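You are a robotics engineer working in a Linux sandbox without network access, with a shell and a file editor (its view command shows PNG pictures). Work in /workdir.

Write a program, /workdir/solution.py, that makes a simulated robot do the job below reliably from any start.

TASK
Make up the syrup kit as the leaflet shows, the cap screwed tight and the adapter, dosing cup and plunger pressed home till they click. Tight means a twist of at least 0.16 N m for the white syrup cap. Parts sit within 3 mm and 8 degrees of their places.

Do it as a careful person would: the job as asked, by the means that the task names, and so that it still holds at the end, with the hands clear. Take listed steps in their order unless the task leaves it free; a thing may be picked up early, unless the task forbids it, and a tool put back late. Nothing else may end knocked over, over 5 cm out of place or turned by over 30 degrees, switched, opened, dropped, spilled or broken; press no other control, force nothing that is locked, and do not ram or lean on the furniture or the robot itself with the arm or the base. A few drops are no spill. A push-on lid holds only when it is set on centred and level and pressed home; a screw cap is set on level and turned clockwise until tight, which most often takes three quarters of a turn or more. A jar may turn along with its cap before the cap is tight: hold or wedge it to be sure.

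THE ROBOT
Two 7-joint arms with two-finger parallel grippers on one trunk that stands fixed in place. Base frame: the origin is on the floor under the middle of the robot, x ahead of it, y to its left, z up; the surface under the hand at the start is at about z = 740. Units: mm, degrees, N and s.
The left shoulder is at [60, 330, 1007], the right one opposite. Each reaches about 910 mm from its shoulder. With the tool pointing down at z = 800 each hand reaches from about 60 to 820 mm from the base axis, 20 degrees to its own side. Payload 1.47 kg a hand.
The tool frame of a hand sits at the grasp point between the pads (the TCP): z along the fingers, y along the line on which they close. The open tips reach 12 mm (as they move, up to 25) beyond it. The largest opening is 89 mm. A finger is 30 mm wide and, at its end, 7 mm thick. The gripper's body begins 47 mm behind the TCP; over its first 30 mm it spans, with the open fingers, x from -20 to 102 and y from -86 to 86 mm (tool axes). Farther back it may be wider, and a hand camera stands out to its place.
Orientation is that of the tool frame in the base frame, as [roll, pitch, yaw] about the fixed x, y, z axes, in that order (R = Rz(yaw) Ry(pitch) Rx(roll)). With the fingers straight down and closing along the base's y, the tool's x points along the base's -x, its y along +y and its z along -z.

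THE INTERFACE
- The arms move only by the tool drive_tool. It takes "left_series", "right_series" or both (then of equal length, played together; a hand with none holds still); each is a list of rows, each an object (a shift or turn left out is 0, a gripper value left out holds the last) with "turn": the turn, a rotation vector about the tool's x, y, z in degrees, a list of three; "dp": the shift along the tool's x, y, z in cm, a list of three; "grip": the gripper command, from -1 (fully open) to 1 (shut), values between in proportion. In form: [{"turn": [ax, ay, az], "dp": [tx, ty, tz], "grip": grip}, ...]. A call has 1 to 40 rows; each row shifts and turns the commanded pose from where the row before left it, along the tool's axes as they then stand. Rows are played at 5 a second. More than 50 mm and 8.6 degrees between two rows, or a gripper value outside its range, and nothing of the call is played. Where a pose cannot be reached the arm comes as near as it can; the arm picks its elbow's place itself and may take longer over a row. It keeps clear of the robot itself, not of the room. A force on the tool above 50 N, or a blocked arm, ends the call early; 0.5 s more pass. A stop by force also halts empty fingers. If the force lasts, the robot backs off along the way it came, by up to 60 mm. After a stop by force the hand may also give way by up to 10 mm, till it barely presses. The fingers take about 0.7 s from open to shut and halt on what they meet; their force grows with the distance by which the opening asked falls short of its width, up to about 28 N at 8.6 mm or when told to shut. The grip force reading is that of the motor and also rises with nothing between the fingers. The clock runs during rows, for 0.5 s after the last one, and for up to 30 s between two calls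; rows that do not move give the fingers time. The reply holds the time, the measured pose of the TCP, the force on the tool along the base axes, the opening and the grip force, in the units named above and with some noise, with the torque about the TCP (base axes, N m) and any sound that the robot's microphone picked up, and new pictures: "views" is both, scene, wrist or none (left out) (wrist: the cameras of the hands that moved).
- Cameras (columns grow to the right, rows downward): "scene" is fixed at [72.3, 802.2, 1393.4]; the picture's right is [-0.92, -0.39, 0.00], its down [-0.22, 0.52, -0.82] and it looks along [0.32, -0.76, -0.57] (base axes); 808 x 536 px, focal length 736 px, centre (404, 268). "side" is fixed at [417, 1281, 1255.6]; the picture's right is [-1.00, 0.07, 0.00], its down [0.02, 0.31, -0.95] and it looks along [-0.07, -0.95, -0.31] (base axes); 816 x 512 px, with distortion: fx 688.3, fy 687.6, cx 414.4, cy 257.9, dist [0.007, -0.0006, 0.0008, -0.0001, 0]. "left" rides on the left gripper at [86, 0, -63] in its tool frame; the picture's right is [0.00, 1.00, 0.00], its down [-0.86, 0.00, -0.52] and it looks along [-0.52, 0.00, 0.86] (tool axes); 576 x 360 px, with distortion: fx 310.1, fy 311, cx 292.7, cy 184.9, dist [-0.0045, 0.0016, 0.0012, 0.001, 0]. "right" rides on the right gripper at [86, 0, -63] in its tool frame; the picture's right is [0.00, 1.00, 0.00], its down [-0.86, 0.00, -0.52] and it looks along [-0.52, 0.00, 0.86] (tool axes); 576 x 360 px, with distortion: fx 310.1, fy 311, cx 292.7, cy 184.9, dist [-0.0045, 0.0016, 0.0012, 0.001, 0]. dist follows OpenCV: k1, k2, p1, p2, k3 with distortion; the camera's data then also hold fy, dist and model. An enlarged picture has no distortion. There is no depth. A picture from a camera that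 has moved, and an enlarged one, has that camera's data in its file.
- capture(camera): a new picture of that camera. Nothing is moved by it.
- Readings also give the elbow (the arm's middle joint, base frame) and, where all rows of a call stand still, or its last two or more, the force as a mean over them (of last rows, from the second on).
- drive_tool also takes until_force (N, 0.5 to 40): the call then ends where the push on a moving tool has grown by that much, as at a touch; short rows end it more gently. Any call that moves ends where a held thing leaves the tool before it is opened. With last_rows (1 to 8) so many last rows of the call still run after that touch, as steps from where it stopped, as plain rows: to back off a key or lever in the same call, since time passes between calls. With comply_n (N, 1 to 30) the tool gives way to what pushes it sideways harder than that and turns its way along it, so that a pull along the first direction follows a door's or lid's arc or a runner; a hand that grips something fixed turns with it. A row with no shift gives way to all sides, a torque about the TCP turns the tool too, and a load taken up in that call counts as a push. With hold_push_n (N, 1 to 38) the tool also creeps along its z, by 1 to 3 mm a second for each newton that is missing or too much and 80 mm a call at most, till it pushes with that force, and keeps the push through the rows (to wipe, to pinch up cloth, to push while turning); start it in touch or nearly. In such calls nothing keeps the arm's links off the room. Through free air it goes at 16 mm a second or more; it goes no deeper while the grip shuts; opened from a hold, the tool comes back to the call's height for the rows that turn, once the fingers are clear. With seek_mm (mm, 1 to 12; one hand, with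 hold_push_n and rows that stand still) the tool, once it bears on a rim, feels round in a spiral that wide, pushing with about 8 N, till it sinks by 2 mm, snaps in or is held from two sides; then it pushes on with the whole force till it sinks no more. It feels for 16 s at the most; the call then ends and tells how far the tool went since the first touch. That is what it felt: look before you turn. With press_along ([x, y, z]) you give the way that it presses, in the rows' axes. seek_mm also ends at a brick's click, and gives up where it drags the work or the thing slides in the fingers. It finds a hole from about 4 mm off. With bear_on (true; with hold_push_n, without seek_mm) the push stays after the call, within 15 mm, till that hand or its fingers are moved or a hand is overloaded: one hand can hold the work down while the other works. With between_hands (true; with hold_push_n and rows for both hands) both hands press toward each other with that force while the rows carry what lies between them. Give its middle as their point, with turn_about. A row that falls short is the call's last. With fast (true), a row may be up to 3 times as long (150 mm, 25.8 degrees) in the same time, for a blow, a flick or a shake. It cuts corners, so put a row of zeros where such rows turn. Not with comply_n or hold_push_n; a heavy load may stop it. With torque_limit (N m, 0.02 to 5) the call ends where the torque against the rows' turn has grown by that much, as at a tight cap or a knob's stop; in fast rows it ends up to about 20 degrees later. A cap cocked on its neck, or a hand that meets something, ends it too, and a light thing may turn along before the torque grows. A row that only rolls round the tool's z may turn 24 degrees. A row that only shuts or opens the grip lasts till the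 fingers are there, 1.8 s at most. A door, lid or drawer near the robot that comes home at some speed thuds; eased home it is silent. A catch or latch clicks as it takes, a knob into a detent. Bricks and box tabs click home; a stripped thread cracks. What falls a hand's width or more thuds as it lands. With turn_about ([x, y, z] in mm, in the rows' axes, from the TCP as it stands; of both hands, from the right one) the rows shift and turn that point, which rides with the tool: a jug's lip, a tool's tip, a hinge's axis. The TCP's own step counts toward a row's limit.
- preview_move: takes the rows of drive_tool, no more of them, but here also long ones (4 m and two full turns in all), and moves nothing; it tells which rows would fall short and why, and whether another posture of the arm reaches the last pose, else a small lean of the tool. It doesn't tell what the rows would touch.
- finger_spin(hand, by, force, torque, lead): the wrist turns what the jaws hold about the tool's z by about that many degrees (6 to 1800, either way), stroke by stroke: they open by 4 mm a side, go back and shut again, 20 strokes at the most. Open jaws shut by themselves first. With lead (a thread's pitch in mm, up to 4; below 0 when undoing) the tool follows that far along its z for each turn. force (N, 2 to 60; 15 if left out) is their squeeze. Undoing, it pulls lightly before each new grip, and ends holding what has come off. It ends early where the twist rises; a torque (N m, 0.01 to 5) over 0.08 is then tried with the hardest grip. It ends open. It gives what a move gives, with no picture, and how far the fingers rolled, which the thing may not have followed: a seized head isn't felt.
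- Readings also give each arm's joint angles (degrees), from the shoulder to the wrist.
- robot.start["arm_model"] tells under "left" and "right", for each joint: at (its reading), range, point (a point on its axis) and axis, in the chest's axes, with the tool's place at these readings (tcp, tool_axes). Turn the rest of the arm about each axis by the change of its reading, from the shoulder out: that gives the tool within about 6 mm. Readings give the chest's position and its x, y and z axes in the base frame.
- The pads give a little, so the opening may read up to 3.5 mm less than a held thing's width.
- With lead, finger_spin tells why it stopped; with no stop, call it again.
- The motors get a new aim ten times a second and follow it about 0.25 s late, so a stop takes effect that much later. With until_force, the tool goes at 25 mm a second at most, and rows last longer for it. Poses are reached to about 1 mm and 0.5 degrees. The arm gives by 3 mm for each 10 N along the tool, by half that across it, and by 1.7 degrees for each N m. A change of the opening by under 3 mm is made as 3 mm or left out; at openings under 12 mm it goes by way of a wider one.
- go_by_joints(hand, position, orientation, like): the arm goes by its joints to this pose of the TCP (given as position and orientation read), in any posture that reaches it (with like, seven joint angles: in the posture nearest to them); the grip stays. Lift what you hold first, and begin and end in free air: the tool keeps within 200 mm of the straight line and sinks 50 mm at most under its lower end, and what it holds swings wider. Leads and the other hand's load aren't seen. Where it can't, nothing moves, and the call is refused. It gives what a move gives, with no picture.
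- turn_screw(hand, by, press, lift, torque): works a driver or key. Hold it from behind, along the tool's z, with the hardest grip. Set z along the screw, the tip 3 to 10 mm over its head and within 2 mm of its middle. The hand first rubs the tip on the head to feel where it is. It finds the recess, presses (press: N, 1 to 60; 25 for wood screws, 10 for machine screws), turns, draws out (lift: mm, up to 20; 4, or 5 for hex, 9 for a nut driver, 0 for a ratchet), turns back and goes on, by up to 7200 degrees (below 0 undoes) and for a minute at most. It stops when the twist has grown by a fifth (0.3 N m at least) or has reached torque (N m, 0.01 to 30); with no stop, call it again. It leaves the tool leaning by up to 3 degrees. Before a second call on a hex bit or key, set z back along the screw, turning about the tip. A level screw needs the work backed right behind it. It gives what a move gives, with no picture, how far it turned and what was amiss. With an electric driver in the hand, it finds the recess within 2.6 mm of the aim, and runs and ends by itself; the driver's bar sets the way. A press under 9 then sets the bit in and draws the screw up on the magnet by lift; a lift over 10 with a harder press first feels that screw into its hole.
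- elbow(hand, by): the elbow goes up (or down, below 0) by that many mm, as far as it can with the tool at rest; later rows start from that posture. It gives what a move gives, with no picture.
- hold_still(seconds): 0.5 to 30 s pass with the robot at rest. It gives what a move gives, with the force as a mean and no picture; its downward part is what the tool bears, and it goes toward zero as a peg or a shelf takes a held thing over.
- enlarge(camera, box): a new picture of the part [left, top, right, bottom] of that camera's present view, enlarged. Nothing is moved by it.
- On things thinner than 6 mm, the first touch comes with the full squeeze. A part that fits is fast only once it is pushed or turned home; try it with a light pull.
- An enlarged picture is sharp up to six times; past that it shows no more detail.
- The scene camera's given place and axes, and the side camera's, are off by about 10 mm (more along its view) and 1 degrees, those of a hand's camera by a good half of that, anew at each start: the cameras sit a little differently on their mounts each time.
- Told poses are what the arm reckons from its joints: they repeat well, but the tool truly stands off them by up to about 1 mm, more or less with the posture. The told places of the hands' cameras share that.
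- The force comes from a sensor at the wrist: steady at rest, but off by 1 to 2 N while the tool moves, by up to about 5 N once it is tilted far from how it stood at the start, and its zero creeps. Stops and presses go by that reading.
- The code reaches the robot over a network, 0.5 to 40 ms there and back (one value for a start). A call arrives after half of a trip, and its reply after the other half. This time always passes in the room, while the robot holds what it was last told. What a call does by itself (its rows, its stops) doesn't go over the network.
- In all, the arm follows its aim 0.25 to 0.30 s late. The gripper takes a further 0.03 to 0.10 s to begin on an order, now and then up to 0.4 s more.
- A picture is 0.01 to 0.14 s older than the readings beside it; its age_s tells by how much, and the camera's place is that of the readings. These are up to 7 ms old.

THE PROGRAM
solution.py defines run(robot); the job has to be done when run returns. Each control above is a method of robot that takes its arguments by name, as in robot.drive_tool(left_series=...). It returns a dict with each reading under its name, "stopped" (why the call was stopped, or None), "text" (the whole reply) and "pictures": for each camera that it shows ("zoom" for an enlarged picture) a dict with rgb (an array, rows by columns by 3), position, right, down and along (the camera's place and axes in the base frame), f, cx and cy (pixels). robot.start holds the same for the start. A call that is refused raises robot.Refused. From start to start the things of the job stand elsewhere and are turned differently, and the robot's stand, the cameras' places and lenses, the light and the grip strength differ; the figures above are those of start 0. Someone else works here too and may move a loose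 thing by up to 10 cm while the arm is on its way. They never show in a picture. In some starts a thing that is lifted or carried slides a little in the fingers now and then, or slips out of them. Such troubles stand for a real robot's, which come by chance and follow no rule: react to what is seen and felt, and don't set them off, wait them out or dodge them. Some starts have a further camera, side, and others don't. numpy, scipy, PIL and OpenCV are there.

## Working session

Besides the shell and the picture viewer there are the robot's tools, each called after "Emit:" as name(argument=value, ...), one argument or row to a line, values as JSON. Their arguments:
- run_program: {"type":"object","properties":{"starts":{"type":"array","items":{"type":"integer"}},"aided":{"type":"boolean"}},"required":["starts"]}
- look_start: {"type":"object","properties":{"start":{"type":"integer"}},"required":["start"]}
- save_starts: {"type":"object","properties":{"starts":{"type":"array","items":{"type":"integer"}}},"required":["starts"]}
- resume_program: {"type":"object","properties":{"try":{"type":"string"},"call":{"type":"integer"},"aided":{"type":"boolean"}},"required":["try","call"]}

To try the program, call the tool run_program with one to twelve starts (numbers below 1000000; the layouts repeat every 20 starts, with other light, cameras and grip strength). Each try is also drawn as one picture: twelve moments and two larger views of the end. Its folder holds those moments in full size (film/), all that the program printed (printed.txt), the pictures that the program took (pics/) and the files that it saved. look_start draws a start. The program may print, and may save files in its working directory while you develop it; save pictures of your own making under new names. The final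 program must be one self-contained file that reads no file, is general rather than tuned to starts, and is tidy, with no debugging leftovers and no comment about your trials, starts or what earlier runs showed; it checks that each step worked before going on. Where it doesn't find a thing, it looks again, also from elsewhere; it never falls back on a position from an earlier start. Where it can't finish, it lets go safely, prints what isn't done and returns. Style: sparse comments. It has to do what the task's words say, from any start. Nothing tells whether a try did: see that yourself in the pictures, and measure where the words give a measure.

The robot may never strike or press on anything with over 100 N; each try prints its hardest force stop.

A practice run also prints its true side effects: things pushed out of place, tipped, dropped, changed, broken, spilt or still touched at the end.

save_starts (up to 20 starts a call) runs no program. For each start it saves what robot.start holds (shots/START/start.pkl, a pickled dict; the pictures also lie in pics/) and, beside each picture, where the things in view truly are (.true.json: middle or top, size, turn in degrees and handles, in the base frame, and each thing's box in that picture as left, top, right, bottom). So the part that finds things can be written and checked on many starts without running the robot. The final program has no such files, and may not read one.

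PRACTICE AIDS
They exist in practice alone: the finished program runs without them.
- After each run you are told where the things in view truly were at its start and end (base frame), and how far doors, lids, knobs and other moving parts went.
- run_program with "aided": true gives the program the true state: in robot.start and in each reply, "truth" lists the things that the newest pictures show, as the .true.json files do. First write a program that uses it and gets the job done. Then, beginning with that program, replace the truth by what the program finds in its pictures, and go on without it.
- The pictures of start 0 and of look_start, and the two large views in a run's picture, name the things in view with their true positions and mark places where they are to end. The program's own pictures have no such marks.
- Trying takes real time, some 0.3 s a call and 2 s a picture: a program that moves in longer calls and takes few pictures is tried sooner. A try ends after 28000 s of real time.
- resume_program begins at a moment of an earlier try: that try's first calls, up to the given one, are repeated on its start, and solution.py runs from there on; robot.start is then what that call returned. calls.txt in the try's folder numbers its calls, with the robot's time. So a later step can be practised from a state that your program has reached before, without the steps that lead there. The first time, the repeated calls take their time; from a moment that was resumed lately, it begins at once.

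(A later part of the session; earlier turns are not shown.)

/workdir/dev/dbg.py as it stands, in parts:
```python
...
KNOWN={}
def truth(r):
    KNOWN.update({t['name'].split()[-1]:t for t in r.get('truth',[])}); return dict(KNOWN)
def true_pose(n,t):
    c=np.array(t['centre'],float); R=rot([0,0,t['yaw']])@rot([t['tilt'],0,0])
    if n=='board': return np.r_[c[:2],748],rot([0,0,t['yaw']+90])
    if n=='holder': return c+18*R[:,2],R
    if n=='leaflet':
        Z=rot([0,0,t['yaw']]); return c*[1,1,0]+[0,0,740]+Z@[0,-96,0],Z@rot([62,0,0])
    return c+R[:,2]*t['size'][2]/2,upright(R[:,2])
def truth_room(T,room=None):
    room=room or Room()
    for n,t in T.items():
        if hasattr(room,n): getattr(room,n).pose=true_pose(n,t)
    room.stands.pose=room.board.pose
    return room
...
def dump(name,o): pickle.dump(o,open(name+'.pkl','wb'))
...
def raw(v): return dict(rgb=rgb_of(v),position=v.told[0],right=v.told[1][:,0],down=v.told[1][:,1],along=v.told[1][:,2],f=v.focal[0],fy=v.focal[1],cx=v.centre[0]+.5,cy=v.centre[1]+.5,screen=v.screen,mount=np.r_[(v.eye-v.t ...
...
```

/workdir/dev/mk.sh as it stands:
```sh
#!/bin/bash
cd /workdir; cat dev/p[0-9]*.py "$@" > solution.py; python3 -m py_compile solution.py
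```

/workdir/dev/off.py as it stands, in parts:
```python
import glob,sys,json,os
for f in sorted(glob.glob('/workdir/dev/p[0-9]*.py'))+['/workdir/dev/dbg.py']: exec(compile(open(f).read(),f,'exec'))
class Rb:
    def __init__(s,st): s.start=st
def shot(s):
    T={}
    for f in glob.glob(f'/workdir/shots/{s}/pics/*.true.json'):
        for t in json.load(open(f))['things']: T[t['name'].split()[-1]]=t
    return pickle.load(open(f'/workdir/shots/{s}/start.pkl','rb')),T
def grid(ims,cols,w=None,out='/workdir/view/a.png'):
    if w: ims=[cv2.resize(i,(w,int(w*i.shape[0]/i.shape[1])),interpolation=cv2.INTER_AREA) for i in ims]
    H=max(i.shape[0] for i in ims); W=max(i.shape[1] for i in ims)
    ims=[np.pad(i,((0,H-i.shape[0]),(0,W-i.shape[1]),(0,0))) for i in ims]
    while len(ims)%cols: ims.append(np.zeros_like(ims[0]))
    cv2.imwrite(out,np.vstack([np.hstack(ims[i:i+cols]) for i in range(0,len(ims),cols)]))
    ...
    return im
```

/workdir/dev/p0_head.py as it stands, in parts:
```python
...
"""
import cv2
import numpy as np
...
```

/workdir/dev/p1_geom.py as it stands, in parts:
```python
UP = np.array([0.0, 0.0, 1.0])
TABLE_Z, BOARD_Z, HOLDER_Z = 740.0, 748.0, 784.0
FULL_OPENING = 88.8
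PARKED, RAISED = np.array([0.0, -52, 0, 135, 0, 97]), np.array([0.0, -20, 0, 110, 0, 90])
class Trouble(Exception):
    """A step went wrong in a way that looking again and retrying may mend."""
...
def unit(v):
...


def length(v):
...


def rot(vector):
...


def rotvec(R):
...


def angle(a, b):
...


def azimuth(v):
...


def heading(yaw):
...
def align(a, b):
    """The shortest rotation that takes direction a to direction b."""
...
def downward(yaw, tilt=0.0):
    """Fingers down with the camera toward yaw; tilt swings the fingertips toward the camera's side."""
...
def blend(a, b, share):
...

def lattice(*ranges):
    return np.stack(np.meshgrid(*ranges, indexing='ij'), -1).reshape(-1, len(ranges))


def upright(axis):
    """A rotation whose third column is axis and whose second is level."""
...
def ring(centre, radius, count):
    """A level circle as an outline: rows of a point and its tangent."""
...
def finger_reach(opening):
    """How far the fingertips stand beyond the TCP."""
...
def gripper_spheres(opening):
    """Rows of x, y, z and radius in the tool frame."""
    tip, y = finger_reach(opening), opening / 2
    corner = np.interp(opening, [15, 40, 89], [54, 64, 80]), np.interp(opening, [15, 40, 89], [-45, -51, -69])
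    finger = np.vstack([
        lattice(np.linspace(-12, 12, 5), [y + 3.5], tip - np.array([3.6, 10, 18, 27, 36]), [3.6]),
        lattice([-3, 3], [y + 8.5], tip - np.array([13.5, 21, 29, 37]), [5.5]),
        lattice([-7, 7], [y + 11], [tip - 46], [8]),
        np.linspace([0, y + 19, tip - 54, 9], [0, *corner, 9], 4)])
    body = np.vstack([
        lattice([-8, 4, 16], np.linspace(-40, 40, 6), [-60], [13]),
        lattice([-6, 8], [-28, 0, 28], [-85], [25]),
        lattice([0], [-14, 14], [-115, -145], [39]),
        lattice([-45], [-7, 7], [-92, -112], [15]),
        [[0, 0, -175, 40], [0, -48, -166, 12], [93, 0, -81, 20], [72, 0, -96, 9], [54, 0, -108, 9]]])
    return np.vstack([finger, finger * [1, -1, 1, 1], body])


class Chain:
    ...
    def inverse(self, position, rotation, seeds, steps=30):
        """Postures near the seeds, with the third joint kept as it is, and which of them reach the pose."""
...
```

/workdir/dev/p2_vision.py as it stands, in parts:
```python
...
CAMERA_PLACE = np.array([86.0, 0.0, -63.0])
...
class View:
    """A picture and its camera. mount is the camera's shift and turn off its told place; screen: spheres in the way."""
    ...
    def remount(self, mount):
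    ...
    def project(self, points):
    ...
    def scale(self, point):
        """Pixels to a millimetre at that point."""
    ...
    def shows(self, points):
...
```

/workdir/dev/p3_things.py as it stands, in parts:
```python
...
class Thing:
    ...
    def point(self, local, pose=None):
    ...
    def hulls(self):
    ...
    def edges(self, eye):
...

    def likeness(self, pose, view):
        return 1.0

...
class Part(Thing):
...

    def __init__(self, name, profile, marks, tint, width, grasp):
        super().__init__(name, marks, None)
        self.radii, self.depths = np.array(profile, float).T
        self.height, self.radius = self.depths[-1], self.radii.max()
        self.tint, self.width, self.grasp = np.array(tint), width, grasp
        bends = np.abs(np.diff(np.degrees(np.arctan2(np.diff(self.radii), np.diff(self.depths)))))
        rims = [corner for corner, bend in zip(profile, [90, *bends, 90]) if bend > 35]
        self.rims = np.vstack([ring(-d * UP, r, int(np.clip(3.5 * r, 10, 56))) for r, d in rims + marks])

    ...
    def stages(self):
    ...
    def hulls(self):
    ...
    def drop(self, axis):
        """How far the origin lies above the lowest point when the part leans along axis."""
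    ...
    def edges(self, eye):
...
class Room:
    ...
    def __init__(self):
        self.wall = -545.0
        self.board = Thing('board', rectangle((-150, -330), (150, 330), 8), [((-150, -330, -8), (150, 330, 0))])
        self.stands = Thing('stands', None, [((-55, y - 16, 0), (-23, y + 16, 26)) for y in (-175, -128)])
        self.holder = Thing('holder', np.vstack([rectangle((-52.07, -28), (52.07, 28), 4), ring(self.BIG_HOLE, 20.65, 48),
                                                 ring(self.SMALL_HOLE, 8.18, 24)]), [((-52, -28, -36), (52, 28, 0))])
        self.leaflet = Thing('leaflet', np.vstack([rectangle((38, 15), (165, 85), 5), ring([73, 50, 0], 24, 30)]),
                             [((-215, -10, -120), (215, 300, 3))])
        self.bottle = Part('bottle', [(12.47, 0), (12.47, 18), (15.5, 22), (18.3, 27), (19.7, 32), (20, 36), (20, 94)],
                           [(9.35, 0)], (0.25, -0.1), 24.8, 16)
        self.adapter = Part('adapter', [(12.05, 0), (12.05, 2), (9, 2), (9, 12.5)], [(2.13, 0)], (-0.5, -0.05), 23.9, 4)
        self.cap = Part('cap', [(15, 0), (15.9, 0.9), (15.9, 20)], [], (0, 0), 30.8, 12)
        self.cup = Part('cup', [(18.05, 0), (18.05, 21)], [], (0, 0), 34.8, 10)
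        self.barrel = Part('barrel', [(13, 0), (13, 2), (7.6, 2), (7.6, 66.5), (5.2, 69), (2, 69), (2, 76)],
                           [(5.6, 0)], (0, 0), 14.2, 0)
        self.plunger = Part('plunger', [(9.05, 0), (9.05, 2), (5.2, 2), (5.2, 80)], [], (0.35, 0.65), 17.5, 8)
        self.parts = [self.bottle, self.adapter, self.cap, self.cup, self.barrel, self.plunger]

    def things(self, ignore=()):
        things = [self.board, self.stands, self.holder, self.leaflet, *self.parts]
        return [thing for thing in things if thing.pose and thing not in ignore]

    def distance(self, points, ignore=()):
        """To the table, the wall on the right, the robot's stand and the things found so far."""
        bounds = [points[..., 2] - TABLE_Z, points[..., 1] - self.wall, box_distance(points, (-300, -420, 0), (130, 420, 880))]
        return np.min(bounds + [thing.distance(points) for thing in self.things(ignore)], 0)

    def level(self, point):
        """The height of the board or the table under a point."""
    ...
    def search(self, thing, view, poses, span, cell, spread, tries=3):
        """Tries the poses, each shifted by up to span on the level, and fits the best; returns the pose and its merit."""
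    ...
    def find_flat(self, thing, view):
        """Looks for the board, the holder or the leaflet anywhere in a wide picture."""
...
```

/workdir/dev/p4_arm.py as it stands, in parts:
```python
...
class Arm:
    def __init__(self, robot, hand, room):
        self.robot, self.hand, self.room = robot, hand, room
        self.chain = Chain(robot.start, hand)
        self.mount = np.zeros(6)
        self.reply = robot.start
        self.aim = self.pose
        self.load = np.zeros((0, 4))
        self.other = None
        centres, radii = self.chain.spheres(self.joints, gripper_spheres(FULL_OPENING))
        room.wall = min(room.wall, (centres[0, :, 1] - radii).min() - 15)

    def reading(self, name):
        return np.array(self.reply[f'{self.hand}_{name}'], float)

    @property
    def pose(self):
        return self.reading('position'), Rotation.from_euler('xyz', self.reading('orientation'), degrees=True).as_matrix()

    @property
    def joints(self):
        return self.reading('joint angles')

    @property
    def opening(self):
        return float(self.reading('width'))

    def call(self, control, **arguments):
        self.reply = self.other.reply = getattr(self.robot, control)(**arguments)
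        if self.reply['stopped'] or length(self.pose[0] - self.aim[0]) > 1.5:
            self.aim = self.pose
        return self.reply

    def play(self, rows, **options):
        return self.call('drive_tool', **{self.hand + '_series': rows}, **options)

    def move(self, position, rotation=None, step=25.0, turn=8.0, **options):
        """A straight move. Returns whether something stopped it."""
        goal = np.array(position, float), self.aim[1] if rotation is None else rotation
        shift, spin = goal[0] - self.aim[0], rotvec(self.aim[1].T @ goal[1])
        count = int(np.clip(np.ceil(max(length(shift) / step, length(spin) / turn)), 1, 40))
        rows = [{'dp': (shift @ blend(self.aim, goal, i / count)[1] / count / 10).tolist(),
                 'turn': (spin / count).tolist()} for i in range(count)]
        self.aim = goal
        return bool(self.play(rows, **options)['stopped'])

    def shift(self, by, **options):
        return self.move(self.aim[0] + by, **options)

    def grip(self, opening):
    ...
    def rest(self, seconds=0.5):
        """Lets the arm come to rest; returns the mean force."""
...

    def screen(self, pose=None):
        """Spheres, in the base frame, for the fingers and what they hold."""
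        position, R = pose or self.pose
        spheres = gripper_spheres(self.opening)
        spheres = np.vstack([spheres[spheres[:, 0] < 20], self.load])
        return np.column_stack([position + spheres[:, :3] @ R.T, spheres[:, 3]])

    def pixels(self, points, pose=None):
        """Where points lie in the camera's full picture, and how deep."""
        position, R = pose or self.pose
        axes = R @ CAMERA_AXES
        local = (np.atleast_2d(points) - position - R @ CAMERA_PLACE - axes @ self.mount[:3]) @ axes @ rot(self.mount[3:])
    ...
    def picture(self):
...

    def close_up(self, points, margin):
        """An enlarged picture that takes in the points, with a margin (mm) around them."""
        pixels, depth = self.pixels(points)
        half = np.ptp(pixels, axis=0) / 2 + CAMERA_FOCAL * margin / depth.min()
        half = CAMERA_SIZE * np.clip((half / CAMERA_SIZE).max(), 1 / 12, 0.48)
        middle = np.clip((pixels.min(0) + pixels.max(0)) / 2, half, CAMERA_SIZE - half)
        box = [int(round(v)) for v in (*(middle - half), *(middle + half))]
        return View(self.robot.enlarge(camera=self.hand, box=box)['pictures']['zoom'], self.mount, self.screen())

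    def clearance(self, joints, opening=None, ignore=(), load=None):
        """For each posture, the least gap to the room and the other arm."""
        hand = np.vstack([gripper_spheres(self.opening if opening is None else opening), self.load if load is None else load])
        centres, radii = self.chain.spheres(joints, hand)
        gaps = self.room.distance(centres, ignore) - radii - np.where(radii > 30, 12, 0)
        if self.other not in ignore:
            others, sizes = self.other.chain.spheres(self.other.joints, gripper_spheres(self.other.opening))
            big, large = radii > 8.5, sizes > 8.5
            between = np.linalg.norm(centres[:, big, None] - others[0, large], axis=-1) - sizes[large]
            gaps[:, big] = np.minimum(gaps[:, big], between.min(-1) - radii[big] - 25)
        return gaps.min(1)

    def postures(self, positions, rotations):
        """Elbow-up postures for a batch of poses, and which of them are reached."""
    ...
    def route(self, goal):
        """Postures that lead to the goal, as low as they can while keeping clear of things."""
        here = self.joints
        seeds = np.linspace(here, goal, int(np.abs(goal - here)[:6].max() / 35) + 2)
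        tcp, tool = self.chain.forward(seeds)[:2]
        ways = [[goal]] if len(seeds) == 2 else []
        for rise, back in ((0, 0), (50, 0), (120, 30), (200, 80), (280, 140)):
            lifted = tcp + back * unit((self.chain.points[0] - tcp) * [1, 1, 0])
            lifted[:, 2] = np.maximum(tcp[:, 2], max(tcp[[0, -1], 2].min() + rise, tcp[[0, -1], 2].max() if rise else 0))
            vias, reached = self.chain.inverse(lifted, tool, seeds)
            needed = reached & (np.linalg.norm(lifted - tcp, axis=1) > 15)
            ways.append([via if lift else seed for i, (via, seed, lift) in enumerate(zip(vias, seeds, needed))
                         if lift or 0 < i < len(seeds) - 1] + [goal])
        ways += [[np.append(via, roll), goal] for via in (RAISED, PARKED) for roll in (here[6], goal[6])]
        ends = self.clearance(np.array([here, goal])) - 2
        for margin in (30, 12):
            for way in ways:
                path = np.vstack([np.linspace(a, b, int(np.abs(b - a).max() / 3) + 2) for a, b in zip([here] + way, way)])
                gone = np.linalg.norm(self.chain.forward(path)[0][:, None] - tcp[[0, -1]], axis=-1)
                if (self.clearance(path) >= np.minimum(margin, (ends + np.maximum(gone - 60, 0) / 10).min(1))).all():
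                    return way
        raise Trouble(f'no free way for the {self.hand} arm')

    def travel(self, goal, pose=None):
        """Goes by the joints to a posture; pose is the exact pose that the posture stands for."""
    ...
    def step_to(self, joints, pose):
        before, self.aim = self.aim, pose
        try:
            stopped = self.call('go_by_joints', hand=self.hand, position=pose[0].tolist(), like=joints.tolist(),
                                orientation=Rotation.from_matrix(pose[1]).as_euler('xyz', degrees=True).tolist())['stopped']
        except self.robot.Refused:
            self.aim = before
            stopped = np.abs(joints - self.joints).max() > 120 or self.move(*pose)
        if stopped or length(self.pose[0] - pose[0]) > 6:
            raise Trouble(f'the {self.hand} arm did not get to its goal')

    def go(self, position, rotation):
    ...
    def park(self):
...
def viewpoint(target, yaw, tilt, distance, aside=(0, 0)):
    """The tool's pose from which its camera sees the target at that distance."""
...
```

```bash
cd /workdir; cp -r dev /tmp/dev_bak1; python3 - <<'EOF'
import re
p='dev/p4_arm.py'; s=open(p).read()
s=s.replace("""        self.aim = self.pose
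        self.load = np.zeros((0, 4))
        self.other = None
""","""        self.part = self.hold = self.other = None
        self.snaps = 0
""")
s=s.replace("""    def call(self, control, **arguments):
        self.reply = self.other.reply = getattr(self.robot, control)(**arguments)
        if self.reply['stopped'] or length(self.pose[0] - self.aim[0]) > 1.5:
            self.aim = self.pose
        return self.reply
""","""    @property
    def load(self):
        \"\"\"Spheres, in the tool frame, for the part in the hand.\"\"\"
        return placed(self.hold, self.part.spheres()) if self.part else np.zeros((0, 4))

    def call(self, control, **arguments):
        \"\"\"Calls one of the robot's controls; returns whether something stopped it.\"\"\"
        self.reply = self.other.reply = getattr(self.robot, control)(**arguments)
        self.snaps += any(re.match('heard.*(snap|click)', row) for row in self.reply['text'].splitlines())
        if self.part and self.opening < 3:
            lost, self.part = self.part, None
            raise Trouble(f'the {lost.name} slipped out of the fingers')
        return bool(self.reply['stopped'])
""")
s=s.replace("""        \"\"\"A straight move. Returns whether something stopped it.\"\"\"
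        goal = np.array(position, float), self.aim[1] if rotation is None else rotation
        shift, spin = goal[0] - self.aim[0], rotvec(self.aim[1].T @ goal[1])
        count = int(np.clip(np.ceil(max(length(shift) / step, length(spin) / turn)), 1, 40))
        rows = [{'dp': (shift @ blend(self.aim, goal, i / count)[1] / count / 10).tolist(),
                 'turn': (spin / count).tolist()} for i in range(count)]
        self.aim = goal
        return bool(self.play(rows, **options)['stopped'])

    def shift(self, by, **options):
        return self.move(self.aim[0] + by, **options)
""","""        \"\"\"A straight move from the measured pose.\"\"\"
        here = self.pose
        goal = np.array(position, float), here[1] if rotation is None else rotation
        shift, spin = goal[0] - here[0], rotvec(here[1].T @ goal[1])
        count = int(np.clip(np.ceil(max(length(shift) / step, length(spin) / turn)), 1, 40))
        return self.play([{'dp': (shift @ blend(here, goal, i / count)[1] / count / 10).tolist(),
                           'turn': (spin / count).tolist()} for i in range(count)], **options)

    def shift(self, by, **options):
        return self.move(self.pose[0] + by, **options)

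    def settle(self, goal, rotation, point, within=0.2):
        \"\"\"Brings a point that rides with the tool to the goal, correcting what the arm misses.\"\"\"
        for _ in range(4):
            far = length(compose(self.pose, (point, rotation))[0] - goal) > 3
            if self.move(goal - rotation @ point, rotation, step=8, **({'until_force': 6} if far else {})):
                raise Trouble(f'the {self.hand} hand met something')
            if length(compose(self.pose, (point, rotation))[0] - goal) < within:
                break

    def can_move(self, by, margin=10):
        position, R = self.pose
        joints, reached = self.chain.inverse(position + np.outer([0.33, 0.67, 1], by), R, [self.joints] * 3)
        return reached.all() and self.clearance(joints).min() > min(margin, self.clearance(self.joints)[0] - 1)

    def bear(self, force, spot):
        \"\"\"Pushes down with that force, making up for the arm's drift so as to stay over the spot.\"\"\"
        position, R = self.pose
        felt, outward = self.reading('force'), unit((position - self.chain.points[0]) * LEVEL)
        slide = (spot - position + 0.15 * felt) * LEVEL - 0.2 * (force - max(felt[2], 0)) * outward
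        self.play([{'dp': (slide @ R / 30).tolist()}] * 3 + [{}] * 2, hold_push_n=force, bear_on=True)

    def ease_off(self):
        force = max(self.reading('force')[2], 0)
        self.shift(force * (0.3 * UP + 0.2 * unit((self.pose[0] - self.chain.points[0]) * LEVEL)), step=3)
""")
s=s.replace("""    def screen(self, pose=None):
        \"\"\"Spheres, in the base frame, for the fingers and what they hold.\"\"\"
        position, R = pose or self.pose
        spheres = gripper_spheres(self.opening)
        spheres = np.vstack([spheres[spheres[:, 0] < 20], self.load])
        return np.column_stack([position + spheres[:, :3] @ R.T, spheres[:, 3]])

    def pixels(self, points, pose=None):
        \"\"\"Where points lie in the camera's full picture, and how deep.\"\"\"
        position, R = pose or self.pose
""","""    def screen(self, with_load=True):
        \"\"\"Spheres, in the base frame, for the fingers and what they hold.\"\"\"
        spheres = gripper_spheres(self.opening)
        return placed(self.pose, np.vstack([spheres[spheres[:, 0] < 20], self.load[:None if with_load else 0]]))

    def pixels(self, points):
        \"\"\"Where points lie in the camera's full picture, and how deep.\"\"\"
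        position, R = self.pose
""")
s=s.replace("def close_up(self, points, margin):","def close_up(self, points, margin, with_load=True):")
s=s.replace("""        return View(self.robot.enlarge(camera=self.hand, box=box)['pictures']['zoom'], self.mount, self.screen())
""","""        picture = self.robot.enlarge(camera=self.hand, box=box)['pictures']['zoom']
        return View(picture, self.mount, self.screen(with_load))
""")
s=s.replace("""    def clearance(self, joints, opening=None, ignore=(), load=None):""","""    def clearance(self, joints, opening=None, ignore=()):""")
s=s.replace("self.load if load is None else load])","self.load])")
s=s.replace("""        before, self.aim = self.aim, pose
        try:""","""        try:""")
s=s.replace("""as_euler('xyz', degrees=True).tolist())['stopped']""","""as_euler('xyz', degrees=True).tolist())""")
s=s.replace("""            self.aim = before
""","")
s=s.replace("* [1, 1, 0])","* LEVEL)")
open(p,'w').write(s)
p='dev/p0_head.py'; s=open(p).read()
s=s.replace("import cv2","import re\n\nimport cv2"); open(p,'w').write(s)
p='dev/p1_geom.py'; s=open(p).read()
s=s.replace("UP = np.array([0.0, 0.0, 1.0])","UP, LEVEL = np.array([0.0, 0.0, 1.0]), np.array([1.0, 1.0, 0.0])")
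s=s.replace("""def lattice(""","""def compose(outer, inner):
    return outer[0] + outer[1] @ inner[0], outer[1] @ inner[1]


def relative(outer, pose):
    return (pose[0] - outer[0]) @ outer[1], outer[1].T @ pose[1]


def placed(pose, spheres):
    return np.column_stack([pose[0] + spheres[:, :3] @ pose[1].T, spheres[:, 3]])


def lattice(""")
s=s.replace("""    finger = np.vstack([
""","""    finger = np.vstack([
        lattice([-14, 14], [y + 1, y + 6], [tip - 1], [1.2]),
""")
open(p,'w').write(s)
p='dev/p3_things.py'; s=open(p).read()
s=s.replace("""    def __init__(self, name, profile, marks, tint, width, grasp):""","""    def __init__(self, name, profile, marks, tint, grasp, side_grasp):""")
s=s.replace("self.tint, self.width, self.grasp = np.array(tint), width, grasp","self.tint, self.grasp, self.side_grasp = np.array(tint), grasp, side_grasp")
s=s.replace("(0.25, -0.1), 24.8, 16)","(0.25, -0.1), 16, 62)").replace("(-0.5, -0.05), 23.9, 4)","(-0.5, -0.05), 4, 5)").replace("(0, 0), 30.8, 12)","(0, 0), 12, 11)").replace("(0, 0), 34.8, 10)","(0, 0), 10, 11)").replace("(0, 0), 14.2, 0)","(0, 0), 8, 32)").replace("(0.35, 0.65), 17.5, 8)","(0.35, 0.65), 8, 30)")
s=s.replace("""    def likeness(self, pose, view):
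        \"\"\"How well""","""    def holds(self):
        \"\"\"Ways to take the part as it lies: its pose in the tool frame, and its width between the pads.\"\"\"
        lean = angle(self.pose[1][:, 2], UP)
        if lean < 45:
            yield (UP * (finger_reach(2 * self.radii[2]) - self.grasp), downward(0)), 2 * self.radii[:3].max()
            return
        depth = self.side_grasp if lean < 125 else self.height - min(self.side_grasp, 8)
        width = 2 * np.interp(np.linspace(depth, depth + (-14 if lean < 125 else 6), 30), self.depths, self.radii).max()
        height = self.point(-depth * UP)[2] - self.room.level(self.point(-depth * UP))
        for bite in min(height - 3, 17), min(height - 3, 17) / 2:
            for tilt in 40, -40, 30, -30, 50, -50:
                axes = rot([0, np.sign(tilt) * lean - tilt, 0]) @ downward(0)
                crossing = -np.sign(tilt) * max(15.5 - bite / np.sin(np.radians(abs(tilt))), -8), 0, finger_reach(width)
                yield (crossing + depth * axes[:, 2], axes), width

    def likeness(self, pose, view):
        \"\"\"How well""")
s=s.replace("def holds(self):","def holds(self, level):").replace("self.room.level(self.point(-depth * UP))","level(self.point(-depth * UP))")
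open(p,'w').write(s)
EOF
cat > dev/p5_look.py <<'EOF'
# ---------------------------------------------------------------- finding things

class Surveyor:
    """Keeps the room's picture of where things are up to date."""

    def __init__(self, room, arms):
        self.room, self.arms = room, arms
        self.calibrated, self.rounds = [], 0

    def lookouts(self):
        """Takes each arm to places from which it overlooks the table, other ones in each round."""
        middle = self.room.board.pose[0] * [1, 0.6, 0] if self.room.board.pose else np.array([480.0, 0, 0])
        swing, out = ((0, 0), (45, 60), (-45, -50), (20, 130))[self.rounds % 4]
        self.rounds += 1
        for arm in self.arms:
            arm.other.park()
            arm.grip(FULL_OPENING)
            for x, y, yaw, tilt in (-120, 200, 180, 22), (80, 160, 0, 38):
                R = downward(yaw + swing * arm.chain.side, tilt)
                try:
                    arm.go(middle + [x, (y + out) * arm.chain.side, 1200] - R @ CAMERA_PLACE, R)
                except Trouble:
                    continue
                arm.rest()
                yield arm

    def find_fixtures(self):
        room, views = self.room, []
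        best = {room.board: (None, 0.72), room.holder: (None, 0.55), room.leaflet: (None, 0.6)}
        while not all(pose for pose, _ in best.values()):
            if len(views) > 12:
                raise Trouble('the board, the holder or the leaflet was not found')
            for arm in self.lookouts():
                views.append((arm, arm.picture()))
                for thing in best:
                    best[thing] = max(best[thing], room.find_flat(thing, views[-1][1]), key=lambda found: found[1])
            for thing in best:
                thing.pose = best[thing][0]
            room.stands.pose = room.board.pose
        for arm in self.arms:
            self.calibrate(arm)
        for arm, view in views:
            view.remount(arm.mount)
        for thing in room.board, room.leaflet:
            self.refit(thing, [view for _, view in views], 14)
        room.stands.pose = room.board.pose
        room.plunger.pose = room.board.point(room.PLUNGER_STAND), np.eye(3)

    def refit(self, thing, views, reach):
        outline_at = self.room.seen(thing)
        views = [view for view in views if len(outline_at(thing.pose, view)) > 0.4 * len(thing.marks)]
        if views:
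            thing.pose = fit(outline_at, thing.pose, views, [9, 9, 2, 0.1, 0.1, 2], reach)[0]

    def calibrate(self, arm):
        """Works out how the camera sits on the hand from close looks at the holder from all sides."""
        room, holder = self.room, self.room.holder
        corners, views, seen = holder.marks[::6, 0], [], []
        arm.other.park()
        behind = azimuth(arm.chain.points[0] - holder.pose[0])
        for yaw, tilt, distance, aside in ((-130, 0, 260, 0), (-50, 15, 230, 0.3), (30, 5, 300, -0.3), (130, 20, 230, 0)):
            poses = [viewpoint(holder.pose[0], behind + yaw * share, tilt + more, distance, (aside, -0.1))
                     for more in (0, -15, 15) for share in (1, 0.8, 1.2, 0.5)]
            joints, reached = arm.postures(*map(np.array, zip(*poses)))
            for i in np.flatnonzero(reached & (arm.clearance(joints) > 25))[:1]:
                arm.travel(joints[i], poses[i])
                arm.rest()
                view = arm.close_up(holder.hulls()[0], 22)
                pose, merit = room.search(holder, view, [holder.pose], 28, 1.2, [5, 5, 6, 1, 1, 3])
                if merit > 0.55:
                    views.append(view)
                    seen.append(view.project(holder.point(corners, pose)))
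        start = np.concatenate([np.zeros(6), holder.pose[0][:2], [HOLDER_Z, azimuth(holder.pose[1][:, 0])]])

        def misses(x):
            points = holder.point(corners, (x[6:9], rot(x[9] * UP)))
            for view in views:
                view.remount(x[:6])
            return np.concatenate([(view.project(points) - pixels).ravel() / view.scale(x[6:9]) for view, pixels in zip(views, seen)]
                                  + [(x - start) / [5, 5, 5, 0.6, 0.6, 0.6, 10, 10, 1, 3]])

        result = least_squares(misses, start)
        if len(views) < 3 or np.std(result.fun) > 0.5:
            raise Trouble(f'the looks of the {arm.hand} camera at the holder do not agree')
        arm.mount, holder.pose = result.x[:6], (result.x[6:9], rot(result.x[9] * UP))

    def survey(self):
        """Finds the holder again, and all the parts that are not in the kit."""
        raise NotImplementedError

    def look(self, arm, thing, tilt):
        """Measures a thing near the hand, from two places where there is room. tilt: how far it may lean unexpectedly."""
        room, views = self.room, []
        aside = -50 * unit(arm.pose[1][:, 0] * LEVEL)
        if not arm.can_move(aside):
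            aside = 45 * UP
        for shift in [None, aside, -aside] if arm.can_move(aside) else [None]:
            if shift is not None:
                arm.shift(shift)
            if len(views) < 2:
                arm.rest()
                views.append(arm.close_up(thing.point(thing.edges(UP * 1e3)[:, 0]), 12))
        spread = [5, 5, 2, tilt, tilt, 3 if thing is room.holder else 0]
        found = [room.search(thing, view, [thing.pose], 12, 0.5, spread) for view in views]
        fits = [fit(room.seen(thing), pose, views, spread, 1.2) for pose, _ in found if pose]
        pose, support = max(fits, key=lambda result: result[1], default=(None, 0))
        if support < 0.4:
            raise Trouble(f'the {thing.name} is not where it was')
        room.shift_kit(thing, pose)

    def look_in_hand(self, arm):
        part, room = arm.part, self.room
        arm.rest()
        pose = compose(arm.pose, arm.hold)
        view = arm.close_up(part.point(part.rims[:, 0], pose), 5, with_load=False)
        pose, support = fit(room.seen(part), pose, [view], [2, 0.7, 2, 1.5, 4, 1.5], 2.5, arm.pose[1])
        if support > 0.4:
            arm.hold = relative(arm.pose, pose)
        return support > 0.4


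EOF
cat > dev/p6_job.py <<'EOF'
# ---------------------------------------------------------------- the job

ROLLS = rot(np.outer(np.arange(0, 360, 15), UP))
Seat = namedtuple('Seat', 'base mouth depth enough')
Reach = namedtuple('Reach', 'worth rotation joints')
Plan = namedtuple('Plan', 'arm hold width opening pick place goal')


class Job:
    def __init__(self, robot):
        room = self.room = Room()
        self.arms = left, right = Arm(robot, 'left', room), Arm(robot, 'right', room)
        left.other, right.other = right, left
        self.eyes = Surveyor(room, self.arms)
        self.seats = {room.bottle: Seat(room.holder, room.BIG_HOLE, 32, 20),
                      room.adapter: Seat(room.bottle, [0, 0, 0], 11.2, 6),
                      room.cap: Seat(room.adapter, [0, 0, 0], 16.3, 7),
                      room.cup: Seat(room.cap, [0, 0, 0], 20, 10),
                      room.barrel: Seat(room.holder, room.SMALL_HOLE, 32, 16),
                      room.plunger: Seat(room.barrel, [0, 0, 0], 66, 20)}

    def over_seat(self, part, depth):
        """The part's pose when its lower end is that deep in its seat."""
        seat = self.seats[part]
        return seat.base.point(seat.mouth) + (part.height - depth) * UP, np.eye(3)

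    def reach(self, arm, pose, hold, opening, rise=None, ignore=()):
        """The best way for the hand to have a part at that pose, and the posture from which to go there."""
        R = pose[1] @ ROLLS @ hold[1].T
        R = R[R[:, 2, 2] < -0.35]
        if not len(R):
            return None
        positions = pose[0] - R @ hold[0]
        near, reached = arm.postures(positions, R)
        far, too = arm.chain.inverse(positions + (rise * UP if rise else -65 * R[:, :, 2]), R, near)
        ignore = (arm.other, *ignore)
        gap, room = arm.clearance(near, opening, ignore), arm.clearance(far, opening, ignore)
        strain = (np.abs(near[:, 4]) / 15 + np.maximum(np.abs(near[:, 6]) - 110, 0) / 10 + np.abs(near[:, 6]) / 100
                  + np.maximum(70 - near[:, 3], 0) / 6 + np.maximum(25 - arm.chain.room(far), 0) / 4)
        worth = np.where(reached & too & (gap > 1) & (room > 8), np.minimum(gap, 10) + np.minimum(room, 45) / 6 - strain, -np.inf)
        best = worth.argmax()
        return Reach(worth[best], R[best], far[best]) if np.isfinite(worth[best]) else None

    def plan(self, part, goals):
        """The arm and the hold with which the part can be taken to the first possible of the goals."""
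        picks = []
        for hold, width in part.holds(self.room.level):
            for arm in self.arms:
                for opening in width + 14, width + 6:
                    pick = self.reach(arm, part.pose, hold, opening, ignore=[part])
                    if pick:
                        picks.append(Plan(arm, hold, width, opening, pick, None, None))
                        break
        picks.sort(key=lambda plan: -plan.pick.worth - plan.opening / 3)
        for goal in goals:
            plans = [plan._replace(goal=goal, place=self.reach(plan.arm, goal, plan.hold, plan.width + 10, 70, [part]))
                     for plan in picks[:8]]
            plans = [plan for plan in plans if plan.place]
            if plans:
                return max(plans, key=lambda plan: plan.pick.worth + plan.place.worth + plan.opening / 3)
        return None

    def free_places(self, part):
        """Poses in which the part can be put down on the board, nearest the holder first."""
        room = self.room
        spots = room.board.point(lattice(np.arange(-100, 101, 40), np.arange(-270, 271, 45), [0]))
        others = [thing for thing in room.things([room.board, part])]
        spots = spots[np.min([thing.distance(spots + 10 * UP) for thing in others], 0) > 45 + part.height / 2]
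        lying = part in (room.barrel, room.plunger) or part.pose and angle(part.pose[1][:, 2], UP) > 125
        for spot in sorted(spots, key=lambda spot: length(spot - room.holder.pose[0])):
            for axis in [unit(heading(yaw) + 0.1 * UP) for yaw in range(0, 360, 60)] if lying else [UP]:
                yield spot + axis * LEVEL * part.height / 2 + (part.drop(axis) + 8) * UP, upright(axis)

    def choose(self, part):
        """A plan that takes the part to its seat or, where that can't be done in one go, to a better place."""
        lean = angle(part.pose[1][:, 2], UP)
        plan = None
        if lean < (125 if part.height > 50 else 45):
            plan = self.plan(part, [self.over_seat(part, self.seats[part].enough)])
        if plan:
            return plan._replace(goal=None)
        plan = self.plan(part, self.free_places(part))
        if not plan:
            raise Trouble(f'no way to take the {part.name}')
        return plan

    def pick_up(self, part):
        for _ in range(3):
            plan, before = self.choose(part), part.pose
            arm = plan.arm
            arm.other.park()
            arm.travel(plan.pick.joints)
            arm.grip(plan.opening)
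            self.eyes.look(arm, part, 6)
            if length(part.pose[0] - before[0]) < 5 and angle(part.pose[1][:, 2], before[1][:, 2]) < 8:
                break
        axis = part.pose[1][:, 2] if angle(part.pose[1][:, 2], UP) > 4 else UP
        R = align(plan.pick.rotation @ plan.hold[1][:, 2], axis) @ plan.pick.rotation
        arm.settle(part.pose[0] - 24 * R[:, 2], R, plan.hold[0], 0.5)
        goal = part.pose[0] - R @ plan.hold[0]
        if arm.move(goal, R, step=5, until_force=5) and length(arm.pose[0] - goal) > 2.5:
            raise Trouble(f'the fingers met something beside the {part.name}')
        hold = relative(arm.pose, (part.pose[0], upright(axis)))
        if not -4.5 < arm.grip(0) - plan.width < 1.5:
            raise Trouble(f'the fingers did not shut on the {part.name}')
        arm.part, arm.hold, part.pose = part, (hold[0] * [1, 0, 1], hold[1]), None
        arm.shift(30 * UP, step=6)
        return plan

    def carry(self, plan, goal):
        """Lifts the part over everything and takes it to above the goal."""
        arm = plan.arm
        tallest = max(np.vstack(thing.hulls())[:, 2].max() for thing in self.room.things([self.room.leaflet]))
        spheres = placed(arm.pose, arm.load)
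        rise = max(tallest + 15 - (spheres[:, 2] - spheres[:, 3]).min(), 0)
        for share in 1, 0.5:
            if rise > 5 and arm.can_move(share * rise * UP):
                arm.shift(share * rise * UP, step=15)
                break
        R = plan.place.rotation
        position = goal[0] - R @ arm.hold[0]
        joints, reached = arm.chain.inverse(position, R, plan.place.joints)
        arm.travel(joints[0] if reached[0] else plan.place.joints)

    def let_go(self, arm, opening=None):
        arm.part = None
        arm.grip(opening or arm.opening + 12)
        arm.shift(-30 * arm.pose[1][:, 2], step=8)
        for by in -35 * arm.pose[1][:, 2], 35 * UP:
            if arm.can_move(by):
                arm.shift(by)
                break

    def put_down(self, plan):
        arm, part, goal = plan.arm, plan.arm.part, plan.goal
        self.carry(plan, (goal[0] + 45 * UP, goal[1]))
        self.eyes.look_in_hand(arm)
        R = align(arm.pose[1] @ arm.hold[1][:, 2], goal[1][:, 2]) @ arm.pose[1]
        arm.settle(goal[0] + 4 * UP, R, arm.hold[0], 1)
        arm.shift(-18 * UP, step=3, until_force=3)
        part.pose = compose(arm.pose, arm.hold)
        self.let_go(arm)
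        self.eyes.look(arm, part, 6)

    def set_in(self, plan):
        """Lowers the part in the hand into its seat."""
        arm, part = plan.arm, plan.arm.part
        seat = self.seats[part]
        self.carry(plan, self.over_seat(part, -50))
        self.eyes.look(arm, seat.base, 0.1 if seat.base is self.room.holder else 1)
        self.eyes.look_in_hand(arm)
        mouth, end = seat.base.point(seat.mouth), part.point(-part.height * UP, arm.hold)
        R = align(arm.pose[1] @ arm.hold[1][:, 2], UP) @ arm.pose[1]

        def depth():
            return (mouth - arm.pose[0] - arm.pose[1] @ end)[2]

        arm.settle(mouth + 3 * UP, R, end)
        arm.shift((depth() - min(seat.depth + 2, 45)) * UP, step=2, until_force=3)
        if depth() < seat.enough:
            arm.play([{}] * 3, hold_push_n=8, seek_mm=2.5, press_along=(-UP @ arm.pose[1]).tolist())
        if depth() < seat.enough:
            raise Trouble(f'the {part.name} did not go into its place')

    def install(self, part):
        for _ in range(4):
            plan = self.pick_up(part)
            if not plan.goal:
                break
            self.put_down(plan)
        else:
            raise Trouble(f'the {part.name} could not be brought into a good position')
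        arm = plan.arm
        self.set_in(plan)
        if part is self.room.cap:
            self.screw(arm, 6)
        pose = compose(arm.pose, arm.hold)
        self.let_go(arm)
        home = self.over_seat(part, self.seats[part].depth)
        part.pose = pose if part is self.room.plunger else (home[0] + UP, home[1])
        self.eyes.look(arm, part, 3)
        self.room.kit.append(part)

    def hover(self, part, hold, opening, prefer=None):
        """Brings a hand over a part of the kit and measures the part; returns the arm."""
        ways = [(arm, self.reach(arm, (part.pose[0], np.eye(3)), hold, opening, ignore=[part])) for arm in self.arms]
        ways = [(arm, way) for arm, way in ways if way]
        if not ways:
            raise Trouble(f'no way to reach the {part.name}')
        arm, way = max(ways, key=lambda pair: pair[1].worth + 5 * (length(pair[0].pose[0] - part.pose[0]) < 150))
        arm.other.park()
        arm.travel(way.joints)
        arm.grip(opening)
        self.eyes.look(arm, part, 2)
        return arm

    def press(self, part):
        """Presses a part with the shut fingertips till it clicks."""
        tips = finger_reach(0) * UP
        arm = self.hover(part, (tips + UP, downward(0)), 0)
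        snaps = arm.snaps
        arm.settle(part.pose[0] + 4 * UP, align(arm.pose[1][:, 2], -UP) @ arm.pose[1], tips, 0.5)
        arm.move(arm.pose[0] * LEVEL + (self.over_seat(part, self.seats[part].depth + 4)[0][2] + tips[2]) * UP, step=2, until_force=4)
        spot = arm.pose[0]
        for force in 6, 12, 18, 24, 30, 36:
            if arm.snaps == snaps:
                arm.bear(force, spot)
        arm.ease_off()
        arm.shift(65 * UP)
        if arm.snaps == snaps:
            raise Trouble(f'the {part.name} did not click')
        part.pose = part.pose[0] * LEVEL + self.over_seat(part, self.seats[part].depth)[0] * UP, part.pose[1]

    def screw(self, arm, push):
        """One clockwise stroke with the cap in the fingers; returns its angle, if the twist of a tight cap ended it."""
        spot, before = arm.pose[0], arm.joints[6]
        for force in np.arange(6, push + 1, 6):
            arm.bear(force, spot)
        rows = int(min(160 + arm.chain.side * arm.joints[6], 320) / 8)
        stopped = arm.play([{'turn': [0, 0, 8]}] * max(rows, 1), hold_push_n=push, torque_limit=TWIST, bear_on=True,
                           turn_about=arm.hold[0].tolist())
        tight = stopped and 'torque' in arm.reply['stopped']
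        arm.ease_off()
        return abs(arm.joints[6] - before) if tight else None

    def tighten(self, cap):
        hold, width = next(cap.holds(self.room.level))
        arm = self.hover(cap, hold, width + 14)
        for push in 18, 18, 18, 24, 24:
            joints = arm.joints
            joints[6] = arm.chain.side * 160
            arm.travel(joints)
            self.eyes.look(arm, cap, 1)
            R = align(arm.pose[1][:, 2], -UP) @ arm.pose[1]
            arm.settle(cap.pose[0] + 16 * UP, R, hold[0], 0.3)
            arm.move(cap.pose[0] - R @ hold[0], R, step=5, until_force=5)
            arm.grip(0)
            arm.hold = hold
            turned = self.screw(arm, push)
            self.let_go(arm, width + 14)
            if turned is not None:
                return
        raise Trouble('the cap did not come tight')


EOF
sed -i 's/^import re$/import re\nfrom collections import namedtuple/' dev/p0_head.py
sed -i 's/^FULL_OPENING = 88.8/FULL_OPENING, TWIST = 88.8, 0.21/' dev/p1_geom.py
python3 - <<'EOF'
p='/workdir/dev/p3_things.py'; s=open(p).read()
s=s.replace("""self.barrel, self.plunger]

""","""self.barrel, self.plunger]
        self.kit = [self.holder]

    def shift_kit(self, thing, pose):
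        \"\"\"Sets a thing's pose; where it belongs to the kit, the rest of that goes along.\"\"\"
        if thing in self.kit:
            moved = pose if thing is self.holder else (self.holder.pose[0] + pose[0] - thing.pose[0], self.holder.pose[1])
            for member in self.kit[::-1]:
                member.pose = compose(moved, relative(self.holder.pose, member.pose))
        thing.pose = pose

""")
open(p,'w').write(s)
EOF
cat > dev/dbg2.py <<'EOF'
DATA=[]; ROBOT=[]
def now_truth(): return dict(KNOWN)
class Tap:
    def __init__(s,r): s._r=r; s.start=r.start; s.Refused=r.Refused; truth(r.start); s.n=0
    def __getattr__(s,k):
        f=getattr(s._r,k)
        def g(**a):
            s.n+=1; r=f(**a); truth(r); return r
        return g
def state(room): return {t.name:t.pose for t in room.things()}
def err(name,pose):
    if name not in KNOWN or pose is None: return ''
    t=true_pose(name,KNOWN[name]); return 'err %s %.1f'%(pose[0]-t[0],angle(pose[1][:,2],t[1][:,2]))
VIEWS=[]
_cu=Arm.close_up
def _cu2(self,*a,**k):
    v=_cu(self,*a,**k); VIEWS.append(v); return v
Arm.close_up=_cu2
LASTFIT=[0]
_fit=fit
def fit(*a,**k):
    r=_fit(*a,**k); LASTFIT[0]=r[1]; return r
def wrap(cls,name,thing_of):
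    f=getattr(cls,name)
    def g(self,arm,*a):
        VIEWS.clear(); th=thing_of(arm,a); st=state(self.room); hold=arm.hold; start=th.pose or compose(arm.pose,arm.hold)
        try: return f(self,arm,*a)
        finally:
            pose=th.pose or compose(arm.pose,arm.hold)
            DATA.append(dict(kind=name,name=th.name,views=[raw(v) for v in VIEWS],state=st,start=start,pose=pose,T=now_truth(),tool=arm.pose,hold=hold,args=a[1:],kit=[k.name for k in self.room.kit]))
            print('  #%d'%ROBOT[0].n,name,arm.hand[0],th.name,'sup %.2f'%LASTFIT[0],'moved',(pose[0]-start[0])@(np.eye(3) if th.pose else arm.pose[1]),'%.1f'%angle(pose[1][:,2],start[1][:,2]),err(th.name,pose))
    setattr(cls,name,g)
wrap(Surveyor,'look',lambda arm,a:a[0]); wrap(Surveyor,'look_in_hand',lambda arm,a:arm.part)
def logged(cls,name):
    f=getattr(cls,name)
    def g(self,*a,**k):
        print('#%d'%ROBOT[0].n,name,*[getattr(x,'name',getattr(x,'hand','')) for x in a]); return f(self,*a,**k)
    setattr(cls,name,g)
for n in('pick_up','set_in','put_down','press','screw','tighten'): logged(Job,n)
_cal=Surveyor.calibrate
def _cal2(self,arm):
    _cal(self,arm); print('mount',arm.mount,err('holder',self.room.holder.pose))
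Surveyor.calibrate=_cal2
EOF
cat > dev/c2.py <<'EOF'
def run(robot):
    robot=Tap(robot); ROBOT.append(robot); job=Job(robot); room=job.room
    try:
        for a in sorted(job.arms,key=lambda a:-abs(a.pose[0][1])): a.park()
        job.eyes.find_fixtures(); print(*[err(n,getattr(room,n).pose) for n in('board','leaflet','plunger')])
        for a in job.eyes.lookouts():
            v=a.picture(); tr_=truth_room(KNOWN); z={}
            for p in tr_.parts:
                if p.pose is None: continue
                c=np.vstack(p.hulls()); m=c.mean(0)
                if v.shows(c).all(): z[p.name]=raw(a.close_up(m+np.r_[np.random.normal(0,5,2),0],65))
            DATA.append(dict(kind='survey',hand=a.hand,wide=raw(v),zoom=z,state=state(room),T=now_truth()))
        for p in room.parts[:5]: p.pose=true_pose(p.name,KNOWN[p.name])
        for p in room.parts:
            job.install(p)
            if p is room.cap: job.tighten(p)
            elif p in(room.adapter,room.cup,room.plunger): job.press(p)
    except Trouble as e: print('TROUBLE',e)
    finally: dump('data',DATA)
EOF
dev/mk.sh dev/dbg.py dev/dbg2.py dev/c2.py
cat > /tmp/pl.py <<'EOF'
exec(open('/workdir/dev/off.py').read())
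for s in range(20):
    st,T=shot(s); job=Job(Rb(st)); room=truth_room(T,job.room); o=[]; t0=time.time()
    for p in room.parts:
        if p.pose is None: o.append(p.name[:3]+'?'); continue
        try:
            pl=job.choose(p); o.append('%s %s%.0f/%.0f%s'%(p.name[:3],pl.arm.hand[0],pl.pick.worth,pl.place.worth,'R' if pl.goal else '')+(' b%.0f o%.0f'%(rotvec(pl.hold[1]@downward(0).T)[1],pl.opening) if p.name=='barrel' else ''))
        except Trouble as e: o.append(p.name[:3]+' NONE')
        p.pose=job.over_seat(p,job.seats[p].depth)
    print(s,*o,'t%.1f'%(time.time()-t0),sep=' | ')
EOF
OMP_NUM_THREADS=1 python3 /tmp/pl.py
```

```text
Traceback (most recent call last):
  File "/tmp/pl.py", line 7, in <module>
    pl=job.choose(p); o.append('%s %s%.0f/%.0f%s'%(p.name[:3],pl.arm.hand[0],pl.pick.worth,pl.place.worth,'R' if pl.goal else '')+(' b%.0f o%.0f'%(rotvec(pl.hold[1]@downward(0).T)[1],pl.opening) if p.name=='barrel' else ''))
  File "/workdir/dev/p6_job.py", line 79, in choose
    plan = self.plan(part, [self.over_seat(part, self.seats[part].enough)])
  File "/workdir/dev/p6_job.py", line 47, in plan
    for hold, width in part.holds(self.room.level):
                       ~~~~~~~~~~^^^^^^^^^^^^^^^^^
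  File "/workdir/dev/p3_things.py", line 68, in holds
    yield (UP * (finger_reach(2 * self.radii[2]) - self.grasp), downward(0)), 2 * self.radii[:3].max()
                                  ~~~~~~~~~~^^^
IndexError: index 2 is out of bounds for axis 0 with size 2
```

```bash
cd /workdir; python3 - <<'EOF'
p='/workdir/dev/p3_things.py'; s=open(p).read()
s=s.replace("""            yield (UP * (finger_reach(2 * self.radii[2]) - self.grasp), downward(0)), 2 * self.radii[:3].max()
""","""            width = self.width(0, self.grasp)
            yield (UP * (finger_reach(width) - self.grasp), downward(0)), width
""")
s=s.replace("""2 * np.interp(np.linspace(depth, depth + (-14 if lean < 125 else 6), 30), self.depths, self.radii).max()""","""self.width(depth, depth + (-14 if lean < 125 else 6))""")
s=s.replace("""    def holds(self""","""    def width(self, start, end):
        return 2 * np.interp(np.linspace(start, end, 30), self.depths, self.radii).max()

    def holds(self""")
open(p,'w').write(s)
EOF
dev/mk.sh dev/dbg.py dev/dbg2.py dev/c2.py; OMP_NUM_THREADS=1 python3 /tmp/pl.py
```

```text
0 | bot r17/17 | ada l17/14 | cap l17/17 | cup r13/16 | bar r8/16 b-45 o29 | plu r17/17 | t2.2
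1 | bot l17/17 | ada l16/14 | cap r16/17 | cup r17/16 | bar r-2/9 b63 o29 | plu r17/17 | t3.2
2 | bot r17/17 | ada l17/13 | cap r17/17 | cup r17/16 | bar r14/10 b-55 o29 | plu r17/17 | t3.1
3 | bot l17/17 | ada l17/14 | cap r17/17 | cup r17/16 | bar NONE | plu r17/17 | t4.3
4 | bot r17/17 | ada r17/14 | cap l17/17 | cup r17/16 | bar r7/15 b-45 o29 | plu r17/17 | t2.9
5 | bot l17/17 | ada r12/14 | cap l16/17 | cup l17/16 | bar l12/11 b-45 o29 | plu r17/17 | t2.4
6 | bot l17/17 | ada r17/14 | cap r17/17 | cup r17/16 | bar r6/15 b-39 o29 | plu r17/17 | t2.2
7 | bot l15/17 | ada r14/14 | cap r17/17 | cup r17/16 | bar r9/15 b-55 o29 | plu l17/17 | t2.6
8 | bot r17/17 | ada l17/14 | cap l17/17 | cup l17/16 | bar r9/17 b-46 o29 | plu l17/17 | t2.1
9 | bot l17/17 | ada l17/14 | cap r17/17 | cup r17/16 | bar r2/13 b55 o21 | plu r17/17 | t2.7
10 | bot l17/17 | ada r16/14 | cap l17/17 | cup r17/16 | bar r6/14 b55 o29 | plu r17/17 | t2.0
11 | bot l17/17 | ada r17/14 | cap NONE | cup r17/16 | bar NONE | plu r17/17 | t6.0
12 | bot r17/17 | ada l17/14 | cap r17/17 | cup r17/16 | bar l8/16 b45 o29 | plu r17/17 | t1.8
13 | bot l17/17 | ada r17/14 | cap l17/17 | cup r17/16 | bar l14/11 b-45 o29 | plu l17/17 | t3.2
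14 | bot r17/17 | ada l17/14 | cap l17/17 | cup r15/16 | bar NONE | plu l17/17 | t4.5
15 | bot l17/17 | ada r15/14 | cap l16/17 | cup l17/16 | bar r13/14 b45 o29 | plu r17/17 | t1.6
16 | bot r17/17 | ada l16/14 | cap l17/17 | cup r17/16 | bar l3/13 b55 o29 | plu l17/17 | t1.8
17 | bot r17/17 | ada l17/14 | cap l17/17 | cup r17/16 | bar l8/11 b55 o29 | plu r17/17 | t2.3
18 | bot l17/17 | ada NONE | cap l17/17 | cup r17/16 | bar l9/16 b45 o29 | plu r17/17 | t3.0
19 | bot l17/17 | ada l16/14 | cap r17/17 | cup r17/16 | bar r9/15 b-45 o29 | plu l17/17 | t1.8
```

```bash
cd /workdir; cat > /tmp/top.py <<'EOF'
exec(open('/workdir/dev/off.py').read())
def topview(room,c,text='',extra=None):
    im=np.full((420,420,3),255,'u1'); k=1.4
    f=lambda p:np.stack([210-(p[...,1]-c[1])*k,210-(p[...,0]-c[0])*k],-1).astype(np.int32)
    for t in room.things():
        hs=t.hulls()
        if t is room.leaflet: hs=[t.point(lattice([-215,215],[-10,300],[3]))]
        if isinstance(t,Part): hs=[t.point(np.vstack([ring(-d0*UP,r0,20)[:,0],ring(-d1*UP,r1,20)[:,0]])) for r0,r1,d0,d1 in t.stages()]
        for h in hs: cv2.polylines(im,[cv2.convexHull(f(h))],True,(0,0,200) if isinstance(t,Part) else (90,90,90),1,16)
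    cv2.putText(im,text,(4,20),0,.6,(0,0,0),1,16); return im
if __name__=='__main__':
  ims=[]
  for s,n in((3,'barrel'),(11,'barrel'),(11,'cap'),(14,'barrel'),(18,'adapter'),(1,'barrel'),(9,'barrel'),(16,'barrel')):
    st,T=shot(s); room=truth_room(T); p=getattr(room,n); ims.append(topview(room,p.pose[0],'%d %s %s %s'%(s,n,p.pose[0].round(),p.pose[1][:,2].round(1))))
  grid(ims,4)
EOF
python3 /tmp/top.py
```

```text
(no output)
```

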